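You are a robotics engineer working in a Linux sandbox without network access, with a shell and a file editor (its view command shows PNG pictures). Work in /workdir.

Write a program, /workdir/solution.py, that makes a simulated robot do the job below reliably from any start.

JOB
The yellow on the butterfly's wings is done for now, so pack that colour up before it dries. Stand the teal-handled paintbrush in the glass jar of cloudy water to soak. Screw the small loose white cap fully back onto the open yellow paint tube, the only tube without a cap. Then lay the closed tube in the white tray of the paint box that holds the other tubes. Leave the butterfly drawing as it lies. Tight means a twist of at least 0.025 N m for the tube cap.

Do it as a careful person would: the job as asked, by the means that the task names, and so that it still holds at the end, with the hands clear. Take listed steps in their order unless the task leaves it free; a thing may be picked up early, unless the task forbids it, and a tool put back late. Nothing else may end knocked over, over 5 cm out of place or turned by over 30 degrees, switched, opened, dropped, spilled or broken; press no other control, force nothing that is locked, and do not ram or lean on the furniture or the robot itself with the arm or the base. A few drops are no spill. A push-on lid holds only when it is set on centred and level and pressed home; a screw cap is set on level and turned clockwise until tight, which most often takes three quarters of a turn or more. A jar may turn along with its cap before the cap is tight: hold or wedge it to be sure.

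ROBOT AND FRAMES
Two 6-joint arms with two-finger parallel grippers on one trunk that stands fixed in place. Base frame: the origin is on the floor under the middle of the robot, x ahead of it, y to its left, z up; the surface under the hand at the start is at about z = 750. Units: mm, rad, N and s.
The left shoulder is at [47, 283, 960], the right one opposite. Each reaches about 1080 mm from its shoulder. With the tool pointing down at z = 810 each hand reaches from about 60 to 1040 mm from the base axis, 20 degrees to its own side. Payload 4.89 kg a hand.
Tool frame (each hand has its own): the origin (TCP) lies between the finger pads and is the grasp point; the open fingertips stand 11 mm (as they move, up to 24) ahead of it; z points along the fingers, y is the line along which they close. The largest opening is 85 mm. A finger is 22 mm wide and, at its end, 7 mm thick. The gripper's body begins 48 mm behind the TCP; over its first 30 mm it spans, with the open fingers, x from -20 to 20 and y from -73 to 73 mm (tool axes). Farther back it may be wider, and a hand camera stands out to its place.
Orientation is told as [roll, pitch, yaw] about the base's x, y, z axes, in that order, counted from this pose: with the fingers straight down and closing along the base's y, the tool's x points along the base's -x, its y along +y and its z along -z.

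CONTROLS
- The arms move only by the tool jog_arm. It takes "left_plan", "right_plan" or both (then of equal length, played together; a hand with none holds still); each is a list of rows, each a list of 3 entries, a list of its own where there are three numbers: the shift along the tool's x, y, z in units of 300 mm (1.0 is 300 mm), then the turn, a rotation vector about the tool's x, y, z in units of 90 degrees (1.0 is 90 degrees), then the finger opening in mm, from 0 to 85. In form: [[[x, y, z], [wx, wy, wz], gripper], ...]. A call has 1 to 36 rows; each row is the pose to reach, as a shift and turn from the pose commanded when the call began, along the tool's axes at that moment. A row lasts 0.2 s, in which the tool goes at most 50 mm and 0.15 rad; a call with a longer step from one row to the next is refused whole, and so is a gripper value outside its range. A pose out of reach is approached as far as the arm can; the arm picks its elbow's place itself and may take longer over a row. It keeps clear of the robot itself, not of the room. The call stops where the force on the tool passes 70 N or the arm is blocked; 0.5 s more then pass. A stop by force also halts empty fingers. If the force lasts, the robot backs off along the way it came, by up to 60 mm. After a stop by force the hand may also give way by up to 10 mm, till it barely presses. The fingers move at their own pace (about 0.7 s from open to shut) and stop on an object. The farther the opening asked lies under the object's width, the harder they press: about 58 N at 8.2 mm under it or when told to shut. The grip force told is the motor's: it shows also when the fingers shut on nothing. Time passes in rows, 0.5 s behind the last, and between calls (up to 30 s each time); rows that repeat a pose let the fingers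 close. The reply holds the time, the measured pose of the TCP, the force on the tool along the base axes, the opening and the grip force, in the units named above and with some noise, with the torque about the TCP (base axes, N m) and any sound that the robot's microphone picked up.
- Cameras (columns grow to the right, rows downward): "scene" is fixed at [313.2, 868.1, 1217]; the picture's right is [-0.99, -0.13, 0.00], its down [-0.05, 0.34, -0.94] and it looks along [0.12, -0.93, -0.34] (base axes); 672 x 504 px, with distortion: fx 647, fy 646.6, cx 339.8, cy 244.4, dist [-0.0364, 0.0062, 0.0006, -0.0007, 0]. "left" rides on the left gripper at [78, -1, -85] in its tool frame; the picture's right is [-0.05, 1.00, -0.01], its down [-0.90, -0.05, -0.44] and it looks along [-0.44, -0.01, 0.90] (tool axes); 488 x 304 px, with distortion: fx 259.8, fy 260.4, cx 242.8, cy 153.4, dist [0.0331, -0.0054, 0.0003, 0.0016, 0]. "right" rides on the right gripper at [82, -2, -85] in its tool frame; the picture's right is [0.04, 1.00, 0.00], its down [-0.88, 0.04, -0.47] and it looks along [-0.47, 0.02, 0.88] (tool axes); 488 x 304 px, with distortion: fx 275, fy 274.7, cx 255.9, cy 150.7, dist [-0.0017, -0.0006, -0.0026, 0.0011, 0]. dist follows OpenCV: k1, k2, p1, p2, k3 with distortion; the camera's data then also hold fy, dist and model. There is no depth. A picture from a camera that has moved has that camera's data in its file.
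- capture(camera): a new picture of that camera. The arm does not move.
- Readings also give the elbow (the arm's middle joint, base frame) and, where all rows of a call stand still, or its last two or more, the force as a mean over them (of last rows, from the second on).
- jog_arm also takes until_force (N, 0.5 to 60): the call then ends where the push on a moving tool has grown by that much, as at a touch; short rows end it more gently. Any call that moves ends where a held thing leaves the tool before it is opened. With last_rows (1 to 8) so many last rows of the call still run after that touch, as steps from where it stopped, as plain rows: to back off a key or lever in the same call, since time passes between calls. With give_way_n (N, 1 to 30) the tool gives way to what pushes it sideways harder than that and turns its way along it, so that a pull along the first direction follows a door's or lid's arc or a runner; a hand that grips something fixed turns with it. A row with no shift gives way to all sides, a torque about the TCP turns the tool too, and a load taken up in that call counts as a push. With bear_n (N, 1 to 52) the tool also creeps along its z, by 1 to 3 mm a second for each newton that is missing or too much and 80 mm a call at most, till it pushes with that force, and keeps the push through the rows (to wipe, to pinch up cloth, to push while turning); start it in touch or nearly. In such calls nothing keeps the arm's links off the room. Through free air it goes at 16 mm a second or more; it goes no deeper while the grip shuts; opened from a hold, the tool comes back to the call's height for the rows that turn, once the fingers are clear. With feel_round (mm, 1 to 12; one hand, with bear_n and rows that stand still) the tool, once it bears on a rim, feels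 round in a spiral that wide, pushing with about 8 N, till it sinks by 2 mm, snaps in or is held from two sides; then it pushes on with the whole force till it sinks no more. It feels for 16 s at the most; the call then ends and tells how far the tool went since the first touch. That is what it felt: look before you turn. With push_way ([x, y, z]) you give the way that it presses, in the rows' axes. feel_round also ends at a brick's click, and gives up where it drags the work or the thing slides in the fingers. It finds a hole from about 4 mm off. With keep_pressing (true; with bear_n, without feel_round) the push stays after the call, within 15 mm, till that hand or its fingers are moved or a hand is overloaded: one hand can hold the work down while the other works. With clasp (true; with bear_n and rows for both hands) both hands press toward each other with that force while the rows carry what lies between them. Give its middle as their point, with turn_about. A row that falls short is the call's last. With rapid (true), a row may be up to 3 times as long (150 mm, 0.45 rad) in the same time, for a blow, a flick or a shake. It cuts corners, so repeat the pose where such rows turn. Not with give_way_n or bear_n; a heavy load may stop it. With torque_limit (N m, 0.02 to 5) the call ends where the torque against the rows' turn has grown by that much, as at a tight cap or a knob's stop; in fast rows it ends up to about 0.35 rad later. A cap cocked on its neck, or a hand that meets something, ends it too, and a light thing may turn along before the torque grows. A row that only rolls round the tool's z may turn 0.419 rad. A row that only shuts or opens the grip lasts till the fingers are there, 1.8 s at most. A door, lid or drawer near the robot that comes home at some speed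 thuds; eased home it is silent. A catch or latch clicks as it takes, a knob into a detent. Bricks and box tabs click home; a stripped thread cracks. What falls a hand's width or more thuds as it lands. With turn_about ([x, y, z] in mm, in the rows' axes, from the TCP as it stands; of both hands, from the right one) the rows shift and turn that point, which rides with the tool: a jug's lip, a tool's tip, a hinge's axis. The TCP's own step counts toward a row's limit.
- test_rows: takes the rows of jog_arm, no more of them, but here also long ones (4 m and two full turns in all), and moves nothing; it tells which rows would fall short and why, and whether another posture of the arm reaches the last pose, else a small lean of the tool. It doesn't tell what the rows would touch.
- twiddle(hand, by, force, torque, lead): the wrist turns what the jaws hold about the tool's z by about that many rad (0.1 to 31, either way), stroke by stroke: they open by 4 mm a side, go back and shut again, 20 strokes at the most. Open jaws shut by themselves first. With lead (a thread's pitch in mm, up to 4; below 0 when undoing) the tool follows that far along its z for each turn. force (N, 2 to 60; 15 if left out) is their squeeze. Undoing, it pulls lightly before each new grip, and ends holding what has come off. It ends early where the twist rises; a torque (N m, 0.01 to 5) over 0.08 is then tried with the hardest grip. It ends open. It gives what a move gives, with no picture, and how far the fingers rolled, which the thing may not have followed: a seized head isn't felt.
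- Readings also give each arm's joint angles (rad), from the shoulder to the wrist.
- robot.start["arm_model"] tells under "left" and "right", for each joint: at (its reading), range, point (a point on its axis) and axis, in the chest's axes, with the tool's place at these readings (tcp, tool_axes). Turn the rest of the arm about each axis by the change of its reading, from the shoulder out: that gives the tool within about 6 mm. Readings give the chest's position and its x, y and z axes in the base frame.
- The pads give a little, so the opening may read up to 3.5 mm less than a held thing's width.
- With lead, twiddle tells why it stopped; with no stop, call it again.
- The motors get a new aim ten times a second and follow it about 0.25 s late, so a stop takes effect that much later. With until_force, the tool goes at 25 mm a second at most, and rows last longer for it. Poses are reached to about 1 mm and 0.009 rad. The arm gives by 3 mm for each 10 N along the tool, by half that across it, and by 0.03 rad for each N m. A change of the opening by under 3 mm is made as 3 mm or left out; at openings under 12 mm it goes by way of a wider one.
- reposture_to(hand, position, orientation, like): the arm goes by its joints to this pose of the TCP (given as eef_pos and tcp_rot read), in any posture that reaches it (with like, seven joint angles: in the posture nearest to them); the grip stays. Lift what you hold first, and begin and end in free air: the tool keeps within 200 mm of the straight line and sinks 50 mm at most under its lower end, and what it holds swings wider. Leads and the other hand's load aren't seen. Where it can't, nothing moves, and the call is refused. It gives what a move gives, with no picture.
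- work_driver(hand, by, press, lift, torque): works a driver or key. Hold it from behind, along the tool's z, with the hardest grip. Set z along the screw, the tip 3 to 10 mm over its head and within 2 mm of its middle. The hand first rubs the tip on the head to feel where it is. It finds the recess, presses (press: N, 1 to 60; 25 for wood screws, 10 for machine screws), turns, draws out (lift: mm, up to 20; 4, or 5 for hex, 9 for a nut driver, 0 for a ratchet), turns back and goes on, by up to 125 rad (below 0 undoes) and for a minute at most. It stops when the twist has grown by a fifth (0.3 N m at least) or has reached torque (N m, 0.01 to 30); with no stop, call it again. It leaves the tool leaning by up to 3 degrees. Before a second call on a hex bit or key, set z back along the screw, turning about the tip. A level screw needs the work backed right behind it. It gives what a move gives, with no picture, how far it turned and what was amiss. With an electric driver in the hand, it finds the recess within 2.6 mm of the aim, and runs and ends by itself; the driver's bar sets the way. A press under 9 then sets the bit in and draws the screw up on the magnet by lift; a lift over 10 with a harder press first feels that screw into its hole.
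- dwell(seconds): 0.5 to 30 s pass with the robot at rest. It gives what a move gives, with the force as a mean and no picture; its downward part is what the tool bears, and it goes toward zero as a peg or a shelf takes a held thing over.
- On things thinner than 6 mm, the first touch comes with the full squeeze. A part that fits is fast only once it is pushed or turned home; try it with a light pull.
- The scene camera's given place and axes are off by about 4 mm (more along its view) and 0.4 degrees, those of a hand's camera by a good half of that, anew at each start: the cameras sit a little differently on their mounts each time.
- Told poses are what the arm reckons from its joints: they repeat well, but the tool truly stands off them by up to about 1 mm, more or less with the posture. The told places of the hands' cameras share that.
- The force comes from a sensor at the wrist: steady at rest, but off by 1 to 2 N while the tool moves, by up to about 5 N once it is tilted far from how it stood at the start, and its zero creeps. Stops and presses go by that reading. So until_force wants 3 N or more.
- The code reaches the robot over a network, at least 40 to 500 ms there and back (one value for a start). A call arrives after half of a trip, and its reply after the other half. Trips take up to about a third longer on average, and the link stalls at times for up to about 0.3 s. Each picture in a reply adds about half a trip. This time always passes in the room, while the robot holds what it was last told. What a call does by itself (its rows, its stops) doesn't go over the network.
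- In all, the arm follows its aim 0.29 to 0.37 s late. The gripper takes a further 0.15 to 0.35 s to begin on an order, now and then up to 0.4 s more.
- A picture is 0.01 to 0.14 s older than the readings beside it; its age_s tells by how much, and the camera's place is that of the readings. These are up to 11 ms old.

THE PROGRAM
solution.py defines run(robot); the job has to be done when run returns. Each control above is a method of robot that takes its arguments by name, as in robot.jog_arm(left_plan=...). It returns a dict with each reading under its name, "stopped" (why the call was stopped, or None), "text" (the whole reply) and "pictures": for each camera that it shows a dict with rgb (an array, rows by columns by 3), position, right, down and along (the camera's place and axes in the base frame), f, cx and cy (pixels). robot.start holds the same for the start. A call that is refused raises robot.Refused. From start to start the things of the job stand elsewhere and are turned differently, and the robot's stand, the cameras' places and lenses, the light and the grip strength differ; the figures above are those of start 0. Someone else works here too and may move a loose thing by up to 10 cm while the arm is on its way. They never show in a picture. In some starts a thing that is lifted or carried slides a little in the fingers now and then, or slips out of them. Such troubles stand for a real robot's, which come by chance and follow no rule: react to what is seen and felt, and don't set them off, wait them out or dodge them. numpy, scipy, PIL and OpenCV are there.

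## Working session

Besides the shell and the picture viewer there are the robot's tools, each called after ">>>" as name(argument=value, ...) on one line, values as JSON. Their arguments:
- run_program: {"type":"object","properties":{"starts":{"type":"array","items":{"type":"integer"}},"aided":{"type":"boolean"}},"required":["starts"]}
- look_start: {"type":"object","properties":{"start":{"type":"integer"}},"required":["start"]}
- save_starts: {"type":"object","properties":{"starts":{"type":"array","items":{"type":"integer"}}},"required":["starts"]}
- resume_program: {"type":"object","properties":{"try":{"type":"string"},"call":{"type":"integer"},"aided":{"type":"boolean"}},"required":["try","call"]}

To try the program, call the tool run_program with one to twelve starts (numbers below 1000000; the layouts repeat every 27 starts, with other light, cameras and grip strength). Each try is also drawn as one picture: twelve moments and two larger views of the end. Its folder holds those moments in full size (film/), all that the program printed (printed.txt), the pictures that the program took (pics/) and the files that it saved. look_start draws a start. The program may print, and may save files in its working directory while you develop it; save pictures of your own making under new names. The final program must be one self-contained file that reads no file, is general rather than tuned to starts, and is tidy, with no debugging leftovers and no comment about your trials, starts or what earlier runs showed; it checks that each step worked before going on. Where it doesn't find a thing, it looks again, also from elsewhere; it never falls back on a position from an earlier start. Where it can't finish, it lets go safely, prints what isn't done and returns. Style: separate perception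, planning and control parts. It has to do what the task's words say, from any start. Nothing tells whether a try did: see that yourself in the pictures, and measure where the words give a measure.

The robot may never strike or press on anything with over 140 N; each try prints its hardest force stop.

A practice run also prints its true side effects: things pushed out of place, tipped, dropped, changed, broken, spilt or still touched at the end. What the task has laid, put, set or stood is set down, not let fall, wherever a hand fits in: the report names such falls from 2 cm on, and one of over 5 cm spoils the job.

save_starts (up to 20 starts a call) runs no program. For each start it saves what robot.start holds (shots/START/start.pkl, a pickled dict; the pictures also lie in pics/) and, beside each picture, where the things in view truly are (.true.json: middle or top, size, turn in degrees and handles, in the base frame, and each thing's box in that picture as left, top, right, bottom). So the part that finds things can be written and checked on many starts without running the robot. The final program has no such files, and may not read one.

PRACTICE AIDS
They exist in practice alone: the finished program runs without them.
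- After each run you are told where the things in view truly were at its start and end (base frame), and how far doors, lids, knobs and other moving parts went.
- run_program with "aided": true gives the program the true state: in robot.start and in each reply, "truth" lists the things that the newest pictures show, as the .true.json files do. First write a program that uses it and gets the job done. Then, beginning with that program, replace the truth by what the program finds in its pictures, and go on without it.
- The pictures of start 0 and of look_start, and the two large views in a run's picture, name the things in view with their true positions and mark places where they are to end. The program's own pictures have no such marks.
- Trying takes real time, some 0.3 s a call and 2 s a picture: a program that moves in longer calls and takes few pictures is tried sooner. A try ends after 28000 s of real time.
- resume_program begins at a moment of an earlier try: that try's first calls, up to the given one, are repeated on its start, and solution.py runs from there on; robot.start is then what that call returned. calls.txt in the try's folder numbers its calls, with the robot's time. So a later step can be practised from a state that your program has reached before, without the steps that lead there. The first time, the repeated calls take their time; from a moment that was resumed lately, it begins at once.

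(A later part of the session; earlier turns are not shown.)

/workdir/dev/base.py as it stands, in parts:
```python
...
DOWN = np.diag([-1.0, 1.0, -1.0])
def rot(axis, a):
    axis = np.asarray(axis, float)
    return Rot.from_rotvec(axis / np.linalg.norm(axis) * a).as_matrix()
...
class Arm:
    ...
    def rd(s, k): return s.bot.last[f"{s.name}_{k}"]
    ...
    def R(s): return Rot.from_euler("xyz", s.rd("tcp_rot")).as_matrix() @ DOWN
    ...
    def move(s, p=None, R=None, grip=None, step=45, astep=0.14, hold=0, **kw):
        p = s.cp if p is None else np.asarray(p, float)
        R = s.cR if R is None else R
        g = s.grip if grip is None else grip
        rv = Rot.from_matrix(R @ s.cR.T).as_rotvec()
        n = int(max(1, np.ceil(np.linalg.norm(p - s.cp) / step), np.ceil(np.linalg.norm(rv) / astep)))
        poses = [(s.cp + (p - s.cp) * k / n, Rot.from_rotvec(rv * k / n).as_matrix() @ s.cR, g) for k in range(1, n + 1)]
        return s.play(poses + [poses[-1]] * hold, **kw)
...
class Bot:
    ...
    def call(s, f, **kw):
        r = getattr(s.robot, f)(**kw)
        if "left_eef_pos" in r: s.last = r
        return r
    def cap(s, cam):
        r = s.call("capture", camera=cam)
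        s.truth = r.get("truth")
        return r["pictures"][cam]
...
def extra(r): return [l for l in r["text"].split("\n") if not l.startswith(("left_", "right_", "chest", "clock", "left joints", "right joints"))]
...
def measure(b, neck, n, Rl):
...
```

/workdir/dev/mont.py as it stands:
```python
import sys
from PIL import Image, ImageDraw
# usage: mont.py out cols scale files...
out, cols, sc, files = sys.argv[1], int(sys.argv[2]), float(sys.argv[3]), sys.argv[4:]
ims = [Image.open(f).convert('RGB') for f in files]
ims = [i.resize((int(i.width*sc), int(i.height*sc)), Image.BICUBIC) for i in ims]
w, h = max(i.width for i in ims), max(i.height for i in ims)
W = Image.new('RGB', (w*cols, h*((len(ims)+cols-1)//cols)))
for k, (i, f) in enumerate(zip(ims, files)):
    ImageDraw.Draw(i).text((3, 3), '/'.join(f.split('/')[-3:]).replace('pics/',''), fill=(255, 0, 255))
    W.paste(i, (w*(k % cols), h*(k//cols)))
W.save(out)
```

```bash
cd /workdir; ls runs/008_start1/pics/*.png | xargs -n1 basename | tr '\n' ' '; P=runs/008_start1/pics; python3 dev/mont.py /tmp/a.png 4 0.8 $(ls $P/*.png | grep -v scene | head -8); tail -50 runs/008_start1/calls.txt | head -26 | tr '\n' ';'
```

```text
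075_left.png 076_right.png 078_left.png 079_right.png 082_left.png 083_right.png 085_left.png 086_right.png 089_left.png 090_right.png 092_right.png 104_right.png 105_left.png 38 55.5 s jog_arm;39 56.6 s jog_arm;40 56.7 s capture;41 56.9 s capture;42 60.2 s jog_arm;43 61.3 s jog_arm;44 62.4 s jog_arm;45 63.5 s jog_arm;46 65.2 s jog_arm;47 66.1 s jog_arm;48 67.0 s jog_arm;49 67.9 s jog_arm;50 68.8 s jog_arm;51 69.8 s jog_arm;52 70.7 s jog_arm;53 71.5 s jog_arm;54 72.4 s jog_arm;55 73.3 s jog_arm;56 74.2 s jog_arm;57 75.1 s jog_arm;58 76.0 s jog_arm;59 76.9 s jog_arm;60 78.0 s jog_arm;61 78.1 s capture;62 78.3 s capture;63 81.7 s jog_arm;
```

View /tmp/a.png

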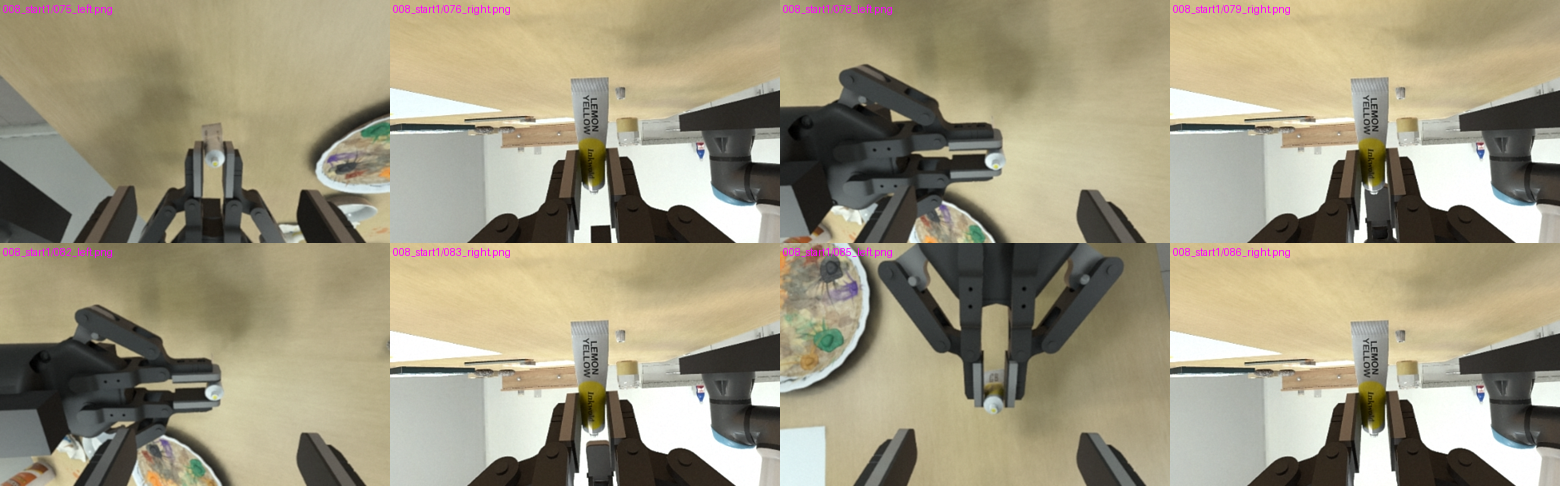

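```bash
cd /workdir; cat dev/base.py > solution.py; cat >> solution.py <<'EOF'
def run(robot):
    b = Bot(robot); L, R = b.L, b.Rr
    L.grip, R.grip = 8, 14.8
    a = np.radians(58)
    n = R.R @ [-np.cos(0.09), 0, -np.sin(0.09)]
    neck = R.pos + R.R @ [-19, 0, 17.8]
    Rl = rot(X, a + 0.09 - np.pi / 2) @ DOWN
    neck, off = measure(b, neck, n, Rl)
    def st(tag):
        m = L.pos + L.R @ [off[0], off[1], 26.5]
        print(tag, "m-n", (Rl.T @ (m - neck)).round(2), "F", (Rl.T @ L.rd("force")).round(1), "Tz", round(float(n @ L.rd("wrist_torque")), 3), "RF", (Rl.T @ R.rd("force")).round(1), R.rd("grasp_force"), extra(b.last))
    L.move(neck + n * 3 - L.cR @ [off[0], off[1], 26.5], hold=2); st("above")
    e = neck + n * 2 - L.pos - L.R @ [off[0], off[1], 26.5]
    L.move(L.cp + e, hold=2); st("above")
    b.cap("right")
    F0 = np.array(L.rd("force"))
    for i in range(9):
        L.move(L.cp - n * 0.8, hold=2); st("down")
        if n @ (L.rd("force") - F0) > 3: break
    b.cap("right"); b.cap("left")
    for i in range(10):
        L.move(L.cp - n * 0.12, R=L.cR @ rot(Z, 0.5), astep=0.25, hold=3); st(f"turn{i}")
    b.cap("right"); b.cap("left")
EOF
```

```text
(no output)
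```

>>> resume_program(try="007_start1", call=45)

```text
start 1: the program ran to its end; ended at 105 s after 38 calls; force stops 0; side effects: tube lemon yellow is still touched; tube lemon yellow/cap is still touched; picture: runs/009_start1/film.png
truly, at the start (base frame, mm): teal paintbrush middle [487.0, 275.0, 745.0], turned 6.0 degrees; water jar middle [378.0, 449.0, 788.0], turned 40.0 degrees; lemon yellow paint tube middle [464.0, 20.0, 746.0], turned -86.0 degrees; moulded tube tray middle [896.0, -243.0, 749.0], turned -85.0 degrees; butterfly drawing middle [798.0, -20.0, 742.0], its own corners [[641.0, 73.0, 743.0], [658.0, -136.0, 743.0], [954.0, -112.0, 743.0], [937.0, 97.0, 743.0]], 100% lying open; tube cap middle [492.0, -73.0, 748.0], turned -48.0 degrees; eraser middle [656.0, 251.0, 747.0], turned -71.0 degrees; colour test sheet middle [648.0, 368.0, 742.0], its own corners [[531.0, 420.0, 743.0], [560.0, 275.0, 743.0], [766.0, 316.0, 743.0], [737.0, 461.0, 743.0]], 100% lying open; paint-stained palette middle [706.0, -268.0, 750.0], turned -119.0 degrees
truly, at the end (base frame, mm): teal paintbrush middle [487.0, 275.0, 745.0], turned 6.0 degrees; water jar middle [378.0, 449.0, 788.0], turned 40.0 degrees; lemon yellow paint tube middle [480.0, -181.0, 795.0], turned 11.0 degrees; moulded tube tray middle [896.0, -243.0, 749.0], turned -85.0 degrees; butterfly drawing middle [798.0, -20.0, 742.0], its own corners [[641.0, 73.0, 743.0], [658.0, -136.0, 743.0], [954.0, -112.0, 743.0], [937.0, 97.0, 743.0]], 100% lying open; tube cap middle [480.0, -164.0, 829.0], turned 164.0 degrees; paint-stained palette middle [706.0, -268.0, 750.0], turned -119.0 degrees; mixing dish middle [713.0, -439.0, 752.0], turned -36.0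 degrees; scarlet lake paint tube middle [851.0, -192.0, 751.0], turned 95.0 degrees; crimson lake paint tube middle [851.0, -175.0, 751.0], turned 95.0 degrees; burnt sienna paint tube middle [853.0, -209.0, 751.0], turned 95.0 degrees; orange paint tube middle [856.0, -243.0, 751.0], turned 95.0 degrees; vermilion paint tube middle [855.0, -226.0, 751.0], turned 95.0 degrees; burnt umber paint tube middle [858.0, -260.0, 751.0], turned 95.0 degrees; mauve paint tube middle [859.0, -277.0, 751.0], turned 95.0 degrees; ivory black paint tube middle [860.0, -294.0, 751.0], turned 95.0 degrees
1 [269.3 205.9] 44 [258.2 265.8] 88
0 [270.1 207.9] 75 [259.8 267.5] 76
0 [268.2 193.1] 74 [261.5 288.5] 90
-1 [266.4 208.6] 52 [258.4 266.6] 87
-1.6 [267.2 206.7] 66 [255.5 265.9] 91
neck [ 4.8062e+02 -1.6429e+02  8.2712e+02 -3.8000e-01  2.2000e+00 -5.0000e-02] [ 0.3  -0.7  -0.34  0.01 -0.33  0.17 -0.09  0.17  0.45  0.37 -0.06  0.33
 -0.01]
cap [ 0.46 -0.26  1.36  2.46 -1.02] [ 0.58 -0.51 -0.38 -0.31 -0.29 -0.28 -0.57  0.54  0.63  0.53  0.2   0.37
 -0.15]
above m-n [-0.3   0.59 -3.71] F [-0.2 -0.3  0.7] Tz 0.045 RF [ 0.3  1.4 -0.7] 5.5 []
above m-n [-0.39 -0.12 -1.33] F [-0.2 -0.3  1.2] Tz 0.045 RF [-0.2  1.1 -1.1] 6.2 []
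down m-n [-0.43 -0.2  -1.42] F [ 0.  -0.1  0.9] Tz 0.04 RF [-0.3  1.3 -1. ] 6.0 []
down m-n [-0.59  0.69 -0.62] F [ 0.4 -0.6  1.2] Tz 0.027 RF [-0.3  1.1 -1.1] 5.9 []
down m-n [-0.18  0.23  0.72] F [ 0.1 -0.1  0.9] Tz 0.05 RF [-0.6  1.  -0.4] 6.1 []
down m-n [-0.18  0.23  0.72] F [ 0.4 -0.2  0.7] Tz 0.05 RF [-0.6  0.8 -0.3] 5.8 []
down m-n [-0.16  0.06  1.17] F [ 0.6  0.6 -1.5] Tz 0.045 RF [-0.9  0.1  2.1] 5.9 []
down m-n [-0.04  0.1   1.8 ] F [ 0.8  0.2 -3.9] Tz 0.05 RF [-1.6  0.6  4.2] 6.0 []
turn0 m-n [ 0.13 -0.64  2.33] F [ 0.5  0.3 -3.8] Tz 0.05 RF [-0.4  0.3  3.9] 5.5 []
turn1 m-n [ 0.65 -1.25  2.33] F [-0.3  1.1 -2.7] Tz 0.018 RF [ 0.  -0.3  3.2] 5.1 []
turn2 m-n [ 0.44 -1.05  2.38] F [-0.1  0.3 -2.3] Tz 0.041 RF [-0.2  0.4  3.2] 5.2 []
turn3 m-n [ 0.79 -1.16  2.73] F [-0.2  0.5 -2.1] Tz 0.032 RF [0.1 0.1 3. ] 5.3 []
turn4 m-n [ 0.84 -0.62  2.91] F [-0.5 -0.6 -1.5] Tz 0.032 RF [-0.1  0.9  2.4] 5.4 []
turn5 m-n [ 0.79 -0.6   3.27] F [-0.2  0.1 -1.8] Tz 0.036 RF [0.  0.7 2.5] 5.5 []
turn6 m-n [ 0.76 -0.01  3.41] F [ 0.1 -0.9 -1.7] Tz 0.014 RF [-0.2  1.5  2. ] 5.2 []
turn7 m-n [0.66 0.09 3.68] F [ 0.1 -0.5 -2.2] Tz 0.05 RF [-0.2  1.   2.2] 4.9 []
turn8 m-n [ 0.57 -0.01  3.68] F [-0.2 -0.7 -0.8] Tz 0.032 RF [-0.4  1.   1.2] 5.0 []
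turn9 m-n [0.44 0.01 3.72] F [-0.1 -0.3  0.4] Tz 0.041 RF [-0.5  0.9  0.4] 4.3 []
```

```bash
cd /workdir; cat > dev/crops.py <<'EOF'
import sys, glob
from PIL import Image, ImageDraw
d, n = sys.argv[1], int(sys.argv[2])
fs = [f for f in sorted(glob.glob(f'/workdir/runs/{d}/pics/*.png')) if 'scene' not in f][-n:]
W = Image.new('RGB', (330*min(n,6), 330*((n+5)//6)))
for k, f in enumerate(fs):
    box = (215,165,325,275) if 'left' in f else (200,190,310,300)
    i = Image.open(f).crop(box).resize((330,330), Image.BICUBIC); ImageDraw.Draw(i).text((2,2), f.split('/')[-1], fill=(255,0,255))
    W.paste(i, (330*(k%6), 330*(k//6)))
W.save('/tmp/a.png')
EOF
python3 dev/crops.py 009_start1 5; tail -16 runs/009_start1/calls.txt | tr '\n' ';'
```

```text
68 86.2 s jog_arm;69 87.5 s jog_arm;70 87.6 s capture;71 87.8 s capture;72 89.5 s jog_arm;73 91.2 s jog_arm;74 92.9 s jog_arm;75 94.6 s jog_arm;76 96.3 s jog_arm;77 98.0 s jog_arm;78 99.7 s jog_arm;79 101.4 s jog_arm;80 103.1 s jog_arm;81 104.8 s jog_arm;82 104.9 s capture;83 105.0 s capture;
```

View /tmp/a.png

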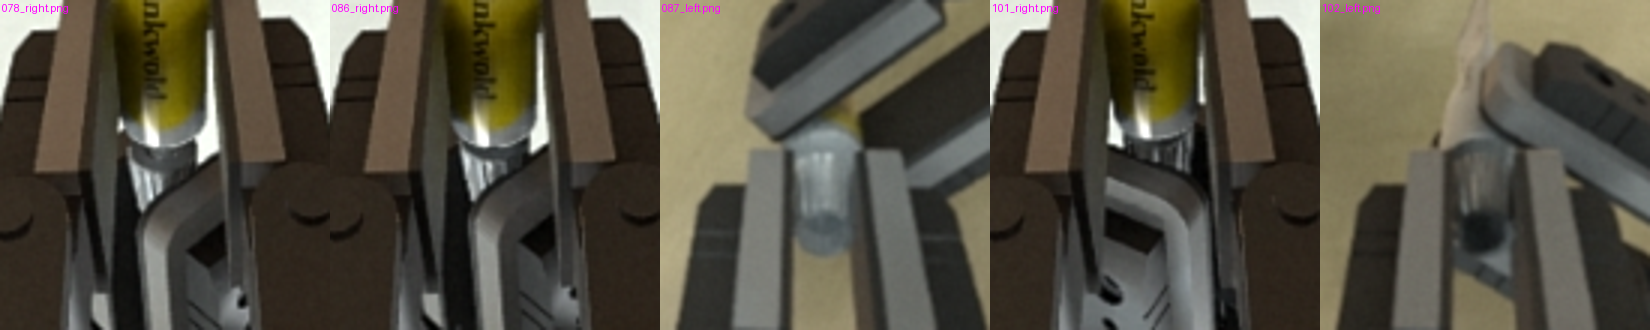

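```bash
cd /workdir; cat dev/base.py > solution.py; cat >> solution.py <<'EOF'
def run(robot):
    b = Bot(robot); L, R = b.L, b.Rr
    L.grip, R.grip = 8, 14.8
    a = np.radians(58)
    n = R.R @ [-np.cos(0.09), 0, -np.sin(0.09)]
    Rl = rot(X, a + 0.09 - np.pi / 2) @ DOWN
    neck, off = np.array([480.62, -164.29, 827.12]), [0.46, -0.26]
    def st(tag):
        m = L.pos + L.R @ [off[0], off[1], 26.5]
        tr = np.array(R.rd("wrist_torque")) - np.cross(neck - R.pos, R.rd("force"))
        print(tag, "m-n", (Rl.T @ (m - neck)).round(1), "F", (Rl.T @ L.rd("force")).round(1), "Tz", round(float(n @ L.rd("wrist_torque")), 3), "RT", round(float(n @ tr), 3), R.rd("gripper_width"), R.rd("grasp_force"), L.rd("gripper_width"), L.rd("grasp_force"), extra(b.last))
    for s in (0.5, 0.5, 2, 2): b.call("dwell", seconds=s); st("dwell")
    L.move(L.cp + n * 1.2, hold=3); st("pull")
    L.move(L.cp - n * 1.2, hold=3); st("back")
    for k in range(2):
        L.move(grip=20); b.cap("right"); b.cap("left")
        for i in range(2): L.move(R=L.cR @ rot(Z, -2.5), astep=0.4, hold=3 * i)
        st("wound"); L.move(grip=8); st("grip")
        for i in range(10):
            L.move(L.cp - n * 0.1, R=L.cR @ rot(Z, 0.5), astep=0.25, hold=4); st(f"turn{i}")
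            if abs(n @ L.rd("wrist_torque") - 0.04) > 0.08: break
        b.cap("right")
        if i < 9: break
EOF
```

```text
(no output)
```

>>> resume_program(try="009_start1", call=81)

```text
start 1: the program ran to its end; ended at 172 s after 40 calls; force stops 0; side effects: tube lemon yellow is still touched; tube lemon yellow/cap is still touched; picture: runs/010_start1/film.png
truly, at the start (base frame, mm): teal paintbrush middle [487.0, 275.0, 745.0], turned 6.0 degrees; water jar middle [378.0, 449.0, 788.0], turned 40.0 degrees; lemon yellow paint tube middle [464.0, 20.0, 746.0], turned -86.0 degrees; moulded tube tray middle [896.0, -243.0, 749.0], turned -85.0 degrees; butterfly drawing middle [798.0, -20.0, 742.0], its own corners [[641.0, 73.0, 743.0], [658.0, -136.0, 743.0], [954.0, -112.0, 743.0], [937.0, 97.0, 743.0]], 100% lying open; tube cap middle [492.0, -73.0, 748.0], turned -48.0 degrees; eraser middle [656.0, 251.0, 747.0], turned -71.0 degrees; colour test sheet middle [648.0, 368.0, 742.0], its own corners [[531.0, 420.0, 743.0], [560.0, 275.0, 743.0], [766.0, 316.0, 743.0], [737.0, 461.0, 743.0]], 100% lying open; paint-stained palette middle [706.0, -268.0, 750.0], turned -119.0 degrees
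truly, at the end (base frame, mm): teal paintbrush middle [487.0, 275.0, 745.0], turned 6.0 degrees; water jar middle [378.0, 449.0, 788.0], turned 40.0 degrees; lemon yellow paint tube middle [481.0, -182.0, 792.0], turned 74.0 degrees; moulded tube tray middle [896.0, -243.0, 749.0], turned -85.0 degrees; butterfly drawing middle [798.0, -20.0, 742.0], its own corners [[641.0, 73.0, 743.0], [658.0, -136.0, 743.0], [954.0, -112.0, 743.0], [937.0, 97.0, 743.0]], 100% lying open; tube cap middle [480.0, -166.0, 824.0], turned -22.0 degrees; paint-stained palette middle [706.0, -268.0, 750.0], turned -119.0 degrees; mixing dish middle [713.0, -439.0, 752.0], turned -36.0 degrees; scarlet lake paint tube middle [851.0, -192.0, 751.0], turned 95.0 degrees; crimson lake paint tube middle [851.0, -175.0, 751.0], turned 95.0 degrees; burnt sienna paint tube middle [853.0, -209.0, 751.0], turned 95.0 degrees; orange paint tube middle [856.0, -243.0, 751.0], turned 95.0 degrees; vermilion paint tube middle [855.0, -226.0, 751.0], turned 95.0 degrees; burnt umber paint tube middle [858.0, -260.0, 751.0], turned 95.0 degrees; mauve paint tube middle [859.0, -277.0, 751.0], turned 95.0 degrees; ivory black paint tube middle [860.0, -294.0, 751.0], turned 95.0 degrees
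0.424 15.6 4.7 10.0 44.2 []
dwell m-n [0.6 0.6 4.5] F [ 0.2 -1.  -0.9] Tz 0.023 RT 10.04 15.6 4.7 10.0 43.3 []
dwell m-n [0.6 0.6 4.5] F [ 0.1 -1.3 -1.2] Tz 0.023 RT 10.744 15.6 4.3 10.0 44.0 []
pull m-n [0.4 0.4 4. ] F [ 0.9 -0.6  2. ] Tz 0.032 RT 26.76 15.6 4.7 10.0 43.3 []
back m-n [0.5 0.6 4.3] F [ 0.6 -1.2 -0.4] Tz 0.027 RT 15.993 15.6 4.4 10.0 43.7 []
wound m-n [-1.   1.1  4.3] F [-0.6 -0.9  1.3] Tz 0.05 RT 6.67 15.6 4.4 19.6 0.1 []
grip m-n [-1.   1.1  4.3] F [-0.5 -0.8  1.2] Tz 0.054 RT 1.18 15.6 3.9 10.0 15.7 []
turn0 m-n [-0.3 -0.2  4.2] F [-2.8  0.5  1. ] Tz 0.022 RT -50.596 15.6 5.4 10.0 16.2 []
turn1 m-n [-0.4 -0.3  4.3] F [-1.  -0.8  1.7] Tz 0.036 RT -13.244 15.6 4.2 10.0 16.1 []
turn2 m-n [-0.  -0.8  4.5] F [-0.9 -1.1  1.2] Tz 0.049 RT -15.794 15.6 3.8 10.0 16.9 []
turn3 m-n [ 0.  -1.   4.8] F [-0.2 -1.5  0.8] Tz 0.04 RT -0.251 15.6 4.9 10.0 15.9 []
turn4 m-n [ 0.5 -0.6  4.9] F [ 0.1 -1.7  0.9] Tz 0.041 RT 7.95 15.6 4.8 10.0 15.8 []
turn5 m-n [ 1.4 -0.7  5.2] F [-0.3 -1.6  1.1] Tz 0.023 RT 1.95 15.6 4.7 10.0 15.7 []
turn6 m-n [ 0.9 -0.4  5.3] F [ 1.9 -1.3  1.7] Tz 0.046 RT 44.843 15.6 4.3 10.0 15.6 []
turn7 m-n [1.  0.1 5.3] F [ 0.5 -0.7  1.6] Tz 0.059 RT 21.232 15.6 4.0 10.0 15.6 []
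turn8 m-n [0.8 0.7 5.4] F [ 1.1 -0.7  1.1] Tz 0.072 RT 21.374 15.6 5.0 10.0 15.6 []
turn9 m-n [0.3 0.3 5.1] F [-0.5 -0.6 -1.5] Tz 0.049 RT -6.968 16.0 5.0 9.6 13.9 []
wound m-n [-1.2  1.2  5. ] F [-0.1 -0.8  1.7] Tz 0.04 RT 4.898 16.0 4.8 20.0 0.1 []
grip m-n [-0.7  1.   4.8] F [ 0.3 -1.2  1.1] Tz 0.037 RT 14.129 16.0 5.0 10.0 57.1 []
turn0 m-n [ 0.1 -0.2  5.9] F [ 0.2 -0.6  0.4] Tz 0.045 RT 1.228 15.2 1.9 10.0 56.3 ['stopped in row 5 (right hand): the held thing left the tool; the commanded pose is now the measured one']
turn1 m-n [ 0.3 -0.3  5.9] F [-0.3 -0.7  1.3] Tz 0.041 RT -5.112 14.8 0.2 10.0 56.8 []
turn2 m-n [ 0.8 -0.1  5.9] F [-0.5 -0.5  1.4] Tz 0.018 RT -5.186 14.8 0.1 10.0 56.3 []
turn3 m-n [ 0.9 -0.1  5.9] F [-0.6 -0.4  1.4] Tz 0.036 RT -1.408 14.8 0.1 10.0 56.1 []
turn4 m-n [1.  0.2 6. ] F [ 0.  -0.4  1.5] Tz 0.041 RT 6.607 14.8 0.1 10.0 56.5 []
turn5 m-n [0.7 0.6 6.4] F [0.  1.9 0.3] Tz 0.05 RT 7.306 15.2 3.1 10.0 55.8 []
turn6 m-n [0.7 0.8 6.4] F [0.1 0.3 1.3] Tz 0.037 RT 10.112 15.2 1.9 10.0 55.9 []
turn7 m-n [0.7 1.  6.4] F [-0.2 -0.9  1. ] Tz 0.018 RT -5.177 14.8 0.2 10.0 56.4 []
turn8 m-n [0.8 0.5 6.8] F [-0.2 -0.9  1.5] Tz 0.036 RT 5.189 14.8 0.3 10.0 55.9 []
turn9 m-n [0.7 0.7 6.9] F [ 0.2 -0.5  1.5] Tz 0.036 RT 5.128 14.8 0.4 10.0 56.1 []
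```

```bash
cd /workdir; cat dev/base.py > solution.py; cat >> solution.py <<'EOF'
def run(robot):
    b = Bot(robot); L, R = b.L, b.Rr
    L.grip, R.grip = 8, 14.8
    a = np.radians(58)
    n = R.R @ [-np.cos(0.09), 0, -np.sin(0.09)]
    Rl = rot(X, a + 0.09 - np.pi / 2) @ DOWN
    neck, off = np.array([480.62, -164.29, 827.12]), [0.46, -0.26]
    def st(tag):
        m = L.pos + L.R @ [off[0], off[1], 26.5]
        tr = np.array(R.rd("wrist_torque")) - np.cross(neck - R.pos, R.rd("force")) / 1000
        print(tag, (Rl.T @ (m - neck)).round(1), "F", (Rl.T @ L.rd("force")).round(1), "Tz", round(float(n @ L.rd("wrist_torque")), 3), round(float(n @ tr), 3), R.rd("gripper_width"), R.rd("grasp_force"), L.rd("grasp_force"), [e[:70] for e in extra(b.last)])
    R.move(grip=11.5); st("firm")
    b.call("dwell", seconds=10); st("dwell"); b.cap("right"); b.cap("left")
    L.move(grip=20)
    for i in range(2): L.move(R=L.cR @ rot(Z, -2.55), astep=0.4, hold=3 * i)
    st("wound"); b.cap("right"); b.cap("left"); L.move(grip=6); st("grip")
    for i in range(3):
        L.move(L.cp - n * 0.2, R=L.cR @ rot(Z, 1.2), astep=0.25, hold=4); st(f"turn{i}")
    for i in range(15):
        L.move(R=L.cR @ rot(Z, 0.15), astep=0.25, hold=5); st(f"fine{i}")
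    b.cap("right"); b.cap("left")
EOF
```

```text
(no output)
```

>>> resume_program(try="009_start1", call=81)

```text
start 1: the program ran to its end; ended at 161 s after 30 calls; force stops 0; side effects: tube lemon yellow is still touched; tube lemon yellow/cap is still touched; picture: runs/011_start1/film.png
truly, at the start (base frame, mm): teal paintbrush middle [487.0, 275.0, 745.0], turned 6.0 degrees; water jar middle [378.0, 449.0, 788.0], turned 40.0 degrees; lemon yellow paint tube middle [464.0, 20.0, 746.0], turned -86.0 degrees; moulded tube tray middle [896.0, -243.0, 749.0], turned -85.0 degrees; butterfly drawing middle [798.0, -20.0, 742.0], its own corners [[641.0, 73.0, 743.0], [658.0, -136.0, 743.0], [954.0, -112.0, 743.0], [937.0, 97.0, 743.0]], 100% lying open; tube cap middle [492.0, -73.0, 748.0], turned -48.0 degrees; eraser middle [656.0, 251.0, 747.0], turned -71.0 degrees; colour test sheet middle [648.0, 368.0, 742.0], its own corners [[531.0, 420.0, 743.0], [560.0, 275.0, 743.0], [766.0, 316.0, 743.0], [737.0, 461.0, 743.0]], 100% lying open; paint-stained palette middle [706.0, -268.0, 750.0], turned -119.0 degrees
truly, at the end (base frame, mm): teal paintbrush middle [487.0, 275.0, 745.0], turned 6.0 degrees; water jar middle [378.0, 449.0, 788.0], turned 40.0 degrees; lemon yellow paint tube middle [480.0, -182.0, 796.0], turned -24.0 degrees; moulded tube tray middle [896.0, -243.0, 749.0], turned -85.0 degrees; butterfly drawing middle [798.0, -20.0, 742.0], its own corners [[641.0, 73.0, 743.0], [658.0, -136.0, 743.0], [954.0, -112.0, 743.0], [937.0, 97.0, 743.0]], 100% lying open; tube cap middle [481.0, -165.0, 828.0], turned -132.0 degrees; paint-stained palette middle [706.0, -268.0, 750.0], turned -119.0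 degrees; mixing dish middle [713.0, -439.0, 752.0], turned -36.0 degrees; scarlet lake paint tube middle [851.0, -192.0, 751.0], turned 95.0 degrees; crimson lake paint tube middle [851.0, -175.0, 751.0], turned 95.0 degrees; burnt sienna paint tube middle [853.0, -209.0, 751.0], turned 95.0 degrees; orange paint tube middle [856.0, -243.0, 751.0], turned 95.0 degrees; vermilion paint tube middle [855.0, -226.0, 751.0], turned 95.0 degrees; burnt umber paint tube middle [858.0, -260.0, 751.0], turned 95.0 degrees; mauve paint tube middle [859.0, -277.0, 751.0], turned 95.0 degrees; ivory black paint tube middle [860.0, -294.0, 751.0], turned 95.0 degrees
firm [0.5 0.4 4. ] F [ 0.4 -1.4 -2.1] Tz 0.036 0.015 14.4 27.3 44.7 []
dwell [0.4 0.4 4. ] F [ 0.1 -1.3 -1.5] Tz 0.019 0.087 14.4 27.0 44.1 []
wound [-1.   0.8  4.4] F [-0.1 -0.8  1.3] Tz 0.036 0.064 14.4 27.3 0.0 ['left hand out of reach, approached as far as the arm can: row 7 (row 7']
grip [-0.5  0.4  4.3] F [ 0.7 -0.8  1.2] Tz 0.036 0.014 14.4 26.0 32.7 []
turn0 [-0.2 -0.1  4.6] F [-0.6 -1.   1.6] Tz 0.027 0.003 14.4 26.7 33.5 []
turn1 [0.4 0.1 4.7] F [-0.3 -1.1  1.3] Tz 0.018 -0.003 14.4 26.8 32.6 []
turn2 [0.5 0.6 5.1] F [ 1.2 -1.6  1.4] Tz 0.036 0.04 14.4 26.3 32.6 []
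fine0 [0.6 0.6 5.1] F [ 0.2 -0.9  1.3] Tz 0.023 -0.019 14.4 27.0 32.9 []
fine1 [0.2 0.9 5. ] F [ 1.7 -1.8  1.7] Tz 0.019 -0.015 14.4 26.4 33.1 []
fine2 [0.5 0.9 5.2] F [ 0.9 -1.3  1.3] Tz 0.054 -0.044 14.4 27.1 32.2 []
fine3 [0.5 0.8 5.2] F [ 0.1 -0.8  1.4] Tz 0.054 -0.046 14.4 26.4 32.8 []
fine4 [0.3 1.  5.1] F [ 0.4 -1.5  1.8] Tz 0.068 -0.016 14.4 26.8 33.3 []
fine5 [-0.   0.8  5.2] F [ 0.4 -0.9  1.7] Tz 0.202 -0.174 14.4 26.6 33.4 []
fine6 [-0.1  1.   5.5] F [-0.1 -0.9  2.2] Tz 0.215 -0.192 14.4 26.7 34.4 []
fine7 [-0.1  0.9  5.5] F [-0.2 -0.7  1.3] Tz 0.148 -0.123 14.4 26.9 58.2 []
fine8 [-0.1  0.8  5.5] F [ 0.2 -0.8  1. ] Tz 0.144 -0.118 14.4 27.8 56.8 []
fine9 [-0.1  0.7  5.5] F [ 0.  -1.   1.8] Tz 0.125 -0.07 14.4 27.6 55.0 []
fine10 [-0.4  0.8  5.5] F [ 1.  -1.1  1.4] Tz 0.211 -0.191 14.4 27.5 53.9 []
fine11 [-0.4  0.5  5.3] F [ 0.2 -3.5  2.9] Tz 0.188 -0.117 14.8 26.7 54.5 []
fine12 [-0.5  0.2  5.2] F [-0.7 -3.2  2.7] Tz 0.148 -0.098 14.4 27.3 54.1 []
fine13 [-0.5  0.3  5.3] F [-1.1 -2.9  2.8] Tz 0.103 -0.075 14.4 21.1 54.1 []
fine14 [-0.6  0.1  5.5] F [-0.4 -2.   2. ] Tz 0.058 -0.051 14.0 17.3 54.1 []
```

```bash
cd /workdir; python3 dev/crops.py 011_start1 6
```

```text
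(no output)
```

View /tmp/a.png

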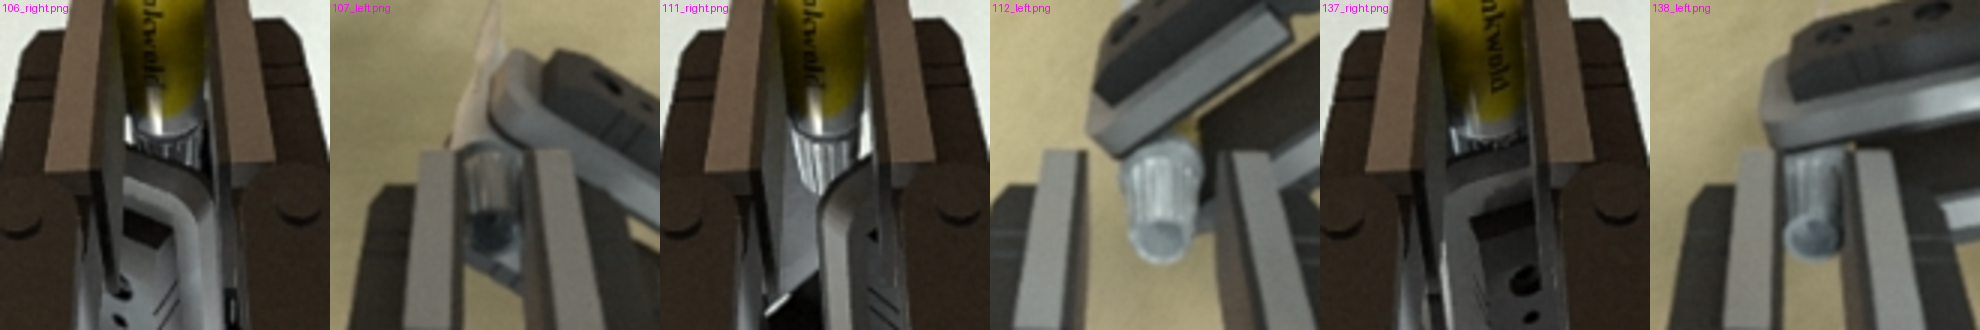

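```bash
cd /workdir; mkdir -p src
cat > src/a_head.py <<'EOF'
"""Packs up the yellow paint: brush into the water jar, cap onto the tube, tube into its tray.

The left hand moves the brush and turns the cap; the right hand holds the tube and lays it away.
Lengths are in mm, angles in rad, forces in N, all in the base frame unless said otherwise.
"""
from dataclasses import dataclass

import cv2
import numpy as np
from scipy.optimize import least_squares, minimize
from scipy.spatial.transform import Rotation

# ======================================================================================
# Geometry
# ======================================================================================

X, Y, Z = np.eye(3)
DOWN = np.diag([-1.0, 1.0, -1.0])


def unit(v):
    return np.asarray(v, float) / np.linalg.norm(v)


def turn(axis, angle):
    return Rotation.from_rotvec(unit(axis) * angle).as_matrix()


def rotvec(matrix):
    return Rotation.from_matrix(matrix).as_rotvec()


def heading(angle):
    return np.array([np.cos(angle), np.sin(angle), 0.0])


def azimuth(v):
    return float(np.arctan2(v[1], v[0]))


def wrap(angle):
    return (angle + np.pi) % (2 * np.pi) - np.pi


def at_height(point, z):
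    return np.array([point[0], point[1], z], float)


def level_distance(a, b):
    return float(np.hypot(a[0] - b[0], a[1] - b[1]))


def tool_axes(yaw, lean=0.0):
    """Fingers down with the camera behind them as seen along yaw, then leant ahead by lean."""
    return turn(Z, yaw) @ turn(Y, -lean) @ DOWN


def circle(count):
    angles = np.linspace(0, 2 * np.pi, count, endpoint=False)
    return np.c_[np.cos(angles), np.sin(angles), np.zeros(count)]


EOF
cat > src/b_view.py <<'EOF'
# ======================================================================================
# Perception
# ======================================================================================

def fingertip_reach(opening):
    """How far the fingertips stand ahead of the TCP."""
    return float(np.interp(opening, [0, 14, 30, 50, 70, 85], [24, 24, 23.1, 20.5, 16, 10.8]))


def box_corners(xs, ys, zs):
    return np.array([[x, y, z] for x in xs for y in ys for z in zs], float)


def finger_boxes(opening):
    """Boxes in the tool frame that enclose both fingers."""
    tip, pad = fingertip_reach(opening), opening / 2
    boxes = []
    for side in (-1, 1):
        boxes.append(box_corners((-13, 14), (side * (pad - 2), side * (pad + 11)), (tip - 40, tip + 3)))
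        boxes.append(box_corners((-16, 16), (side * pad, side * (pad + 23)), (tip - 50, tip - 14)))
        boxes.append(box_corners((-22, 22), (side * pad, side * (pad + 50)), (tip - 80, tip - 38)))
    return boxes


def blur(layer, sigma):
    return cv2.GaussianBlur(layer, (0, 0), sigma)


def ramp(values, low, high):
    return np.clip((values - low) / (high - low), 0, 1).astype(np.float32)


def read_pixels(layer, pixels):
    pixels = np.asarray(pixels, np.float32)
    grid = pixels.reshape(-1, pixels.shape[-2] if pixels.ndim > 1 else 1, 2)
    values = cv2.remap(layer, grid, None, cv2.INTER_LINEAR)
    return values.reshape(pixels.shape[:-1] + layer.shape[2:])


class View:
    """One picture with its camera model, and its colours told relative to the wooden table's."""

    def __init__(self, picture, hidden=(), shift=0.0):
        self.rgb = np.asarray(picture["rgb"], np.float32)
        self.position = np.asarray(picture["position"], float) + shift
        self.axes = np.array([picture["right"], picture["down"], picture["along"]], float)
        self.focal = np.array([picture["f"], picture.get("fy", picture["f"])], float)
        self.middle = np.array([picture["cx"], picture["cy"]], float)
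        self.dist = np.asarray(picture.get("dist", np.zeros(5)), float)

        self.clear = np.zeros(self.rgb.shape[:2], np.float32)
        self.clear[1:-1, 1:-1] = 1
        for corners in hidden:
            outline = cv2.convexHull(self.project(corners).round().astype(np.int32))
            cv2.fillConvexPoly(self.clear, outline, 0)

        red, green, blue = np.moveaxis(np.log(blur(self.rgb, 0.6) + 12), 2, 0)
        cool, greenish, light = blue - red, green - red, (red + green + blue) / 3
        lit = (self.clear > 0) & (light > np.median(light) - 0.6)
        wood = lit & (np.abs(cool - np.percentile(cool[lit], 25)) < 0.1)
        self.cool = cool - np.median(cool[wood])
        self.greenish = greenish - np.median(greenish[wood])
        self.light = light - np.median(light[wood])
        self.grey = ramp(self.cool, 0.08, 0.22)
        self.yellow = ramp(self.greenish - self.cool, 0.2, 0.5) * ramp(self.greenish, -0.12, -0.02)
        self.teal = ramp(self.greenish, 0.22, 0.42) * ramp(self.cool, 0.25, 0.45)

    def project(self, points, shift=0.0):
        local = (np.asarray(points, float) - self.position - shift) @ self.axes.T
        x, y = np.moveaxis(np.clip(local[..., :2] / np.maximum(local[..., 2:], 1.0), -4, 4), -1, 0)
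        k1, k2, p1, p2, k3 = self.dist
        r2 = np.minimum(x * x + y * y, 2.5)
        gain = 1 + r2 * (k1 + r2 * (k2 + r2 * k3))
        bent = np.stack([x * gain + 2 * p1 * x * y + p2 * (r2 + 2 * x * x),
                         y * gain + 2 * p2 * x * y + p1 * (r2 + 2 * y * y)], -1)
        return bent * self.focal + self.middle

    def rays(self, pixels):
        matrix = np.array([[self.focal[0], 0, self.middle[0]], [0, self.focal[1], self.middle[1]], [0, 0, 1]])
        flat = cv2.undistortPoints(np.asarray(pixels, float).reshape(-1, 1, 2), matrix, self.dist)[:, 0]
        return np.c_[flat, np.ones(len(flat))] @ self.axes

    def on_plane(self, pixels, point, normal=Z):
        rays = self.rays(pixels)
        return self.position + rays * ((point - self.position) @ normal / (rays @ normal))[:, None]

    def sample(self, layer, points):
        return read_pixels(layer, self.project(points))

    def pixels_per_mm(self, point):
        return self.focal[0] / ((point - self.position) @ self.axes[2])


def level_grid(centre, half, step):
    """Points of a level square; rows run along x, columns along y."""
    offsets = np.arange(-half, half + step / 2, step)
    return centre + offsets[:, None, None] * X + offsets[None, :, None] * Y


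EOF
cat > dev/lib.py <<'EOF'
import glob, json, pickle, sys, types
import numpy as np, cv2
from PIL import Image
S = types.ModuleType('S'); sys.modules['S'] = S
exec(compile(''.join(open(f).read() for f in sorted(glob.glob('/workdir/src/*.py'))), 'src', 'exec'), S.__dict__)
np.set_printoptions(precision=2, suppress=True, linewidth=200)
def truth(s):
    out = {}
    for c in ['scene','left','right']:
        for t in json.load(open(f'/workdir/shots/{s%27}/pics/000_{c}.true.json'))['things']:
            if t['name']=='tube cap' and t['tilt']==90: continue
            out[t['name']] = t
    return out
def shot(s, cam):
    d = pickle.load(open(f'/workdir/shots/{s}/start.pkl','rb'))
    hid = [] if cam=='scene' else [b @ S.DOWN.T + d[cam+'_eef_pos'] for b in S.finger_boxes(85)]
    return S.View(d['pictures'][cam], hid)
def pic(path):
    p = json.load(open(path[:-4]+'.json')); p['rgb'] = np.array(Image.open(path).convert('RGB')); return p
def tile(ims, cols, out='/tmp/a.png'):
    ims = [np.clip(i,0,255).astype(np.uint8) for i in ims]
    ims = [np.dstack([i]*3) if i.ndim==2 else i for i in ims]
    h, w = max(i.shape[0] for i in ims), max(i.shape[1] for i in ims)
    W = np.zeros((h*((len(ims)+cols-1)//cols), w*cols, 3), np.uint8)
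    for k,i in enumerate(ims): W[h*(k//cols):h*(k//cols)+i.shape[0], w*(k%cols):w*(k%cols)+i.shape[1]] = i
    Image.fromarray(W).save(out)
def ortho(v, c, yaw, hx, hy, step, layer=None, grid=10):
    a, b = np.arange(-hx, hx, step), np.arange(-hy, hy, step)
    P = np.array(c,float) + a[None,:,None]*S.heading(yaw) + b[:,None,None]*S.heading(yaw-np.pi/2)
    im = v.sample(v.rgb if layer is None else layer, P).copy()
    if grid:
        for i in np.where(np.abs((a+step/2) % grid) < step)[0]:
            for j in np.where(np.abs((b+step/2) % grid) < step)[0]: im[j:j+2,i:i+2] = (255,0,0) if abs(a[i])>1 and abs(b[j])>1 else (0,0,255)
    return im
EOF
cat > /tmp/t.py <<'EOF'
import sys; sys.path.insert(0,'/workdir/dev')
from lib import *
for s in range(17):
    T = truth(s); o=[]
    for cam in ('left','right'):
        v = shot(s,cam)
        tb=T['lemon yellow paint tube']; d=S.heading(np.radians(tb['yaw']+90))
        pts={'teal':np.array(T['teal paintbrush']['centre'])+[0,-20,0],'lab':tb['centre']+d*10+[0,0,5],'tail':tb['centre']-d*28,'paper':np.array(T['butterfly drawing']['centre'])-[80,0,0]}
        if 'tube cap' in T: pts['cap']=np.array(T['tube cap']['centre'])
        for k,p in pts.items():
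            g=S.level_grid(p,4,1).reshape(-1,3)
            if v.sample(v.clear,g).min()<1 or (cam=='left')!=(k=='teal'): continue
            i=np.abs(v.sample(v.cool,g)).argmax()
            o.append(f"{k} "+" ".join(f"{v.sample(l,g)[i]:.2f}" for l in (v.cool,v.greenish,v.light)))
    print(s,' | '.join(o))
P='/workdir/runs/002_start1/pics/'
V=lambda n:S.View(pic(P+n+'.png'))
r=np.radians
tile([ortho(V('007_right'),[464,20,747],r(4),45,20,0.1,grid=5),ortho(V('027_left'),[487,275,745],r(96),112,50,0.25),ortho(V('018_right'),[896,-243,756],r(5),100,100,0.23),
 np.vstack([np.hstack([ortho(V('032_left'),[378,449,834],0,45,45,0.2),ortho(V('030_left'),[378,449,834],0,45,45,0.2)]),np.hstack([ortho(V('012_right'),[492,-73,754],0,15,13,1/15,grid=5),ortho(V('014_right'),[492,-73,754],0,15,13,1/15,grid=5)])])],2)
im=np.array(Image.open('/tmp/a.png')); Image.fromarray(np.vstack([im[:400],im[870:]])).save('/tmp/a.png')
EOF
python3 /tmp/t.py
```

```text
0 teal 0.92 0.83 -0.23 | paper 0.39 0.24 0.41
1 teal 0.73 0.54 -0.20 | paper 0.41 0.14 0.36 | cap 0.41 0.14 -0.04
2 teal 0.73 0.55 -0.34 | paper 0.37 0.19 0.26
3 lab -1.98 0.05 -0.76 | tail 0.35 0.15 -0.06 | paper 0.35 0.16 0.33 | cap 0.32 0.13 -0.06
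4 teal 0.76 0.55 -0.18 | paper 0.28 0.15 0.48
5 teal 0.69 0.50 -0.28 | lab -1.05 0.13 -0.49 | paper 0.39 0.17 0.25 | cap 0.39 0.17 -0.27
6 teal 0.84 0.66 -0.06 | lab -1.84 0.07 -0.55 | tail 0.37 0.20 -0.01 | paper 0.34 0.17 0.46 | cap 0.33 0.17 0.02
7 teal 0.73 0.54 -0.14 | lab -1.60 0.08 -0.67 | tail 0.41 0.16 -0.16 | paper 0.36 0.14 0.36 | cap 0.38 0.15 -0.17
8 paper 0.35 0.20 0.20
9 teal 0.66 0.58 -0.19 | paper 0.28 0.18 0.25
10 teal 0.86 0.61 -0.08 | paper 0.43 0.16 0.43
11 lab -2.33 0.11 -0.75 | paper 0.36 0.16 0.21 | cap 0.38 0.17 -0.30
12 teal 0.69 0.63 -0.35 | lab -2.14 0.13 -0.69 | paper 0.31 0.19 0.31 | cap 0.34 0.20 -0.16
13 teal 0.61 0.56 -0.11 | lab -1.76 0.12 -0.70 | tail 0.37 0.24 0.00 | paper 0.32 0.20 0.42 | cap 0.31 0.20 -0.14
14 teal 0.85 0.74 -0.11 | lab -2.02 0.22 -0.81 | tail 0.46 0.27 -0.17 | paper 0.43 0.27 0.29 | cap 0.38 0.22 -0.27
15 teal 0.64 0.59 -0.08 | lab -1.60 0.10 -0.73 | tail 0.40 0.23 -0.31 | paper 0.33 0.19 0.39 | cap 0.35 0.20 -0.19
16 teal 0.88 0.65 0.06 | paper 0.39 0.15 0.42
```

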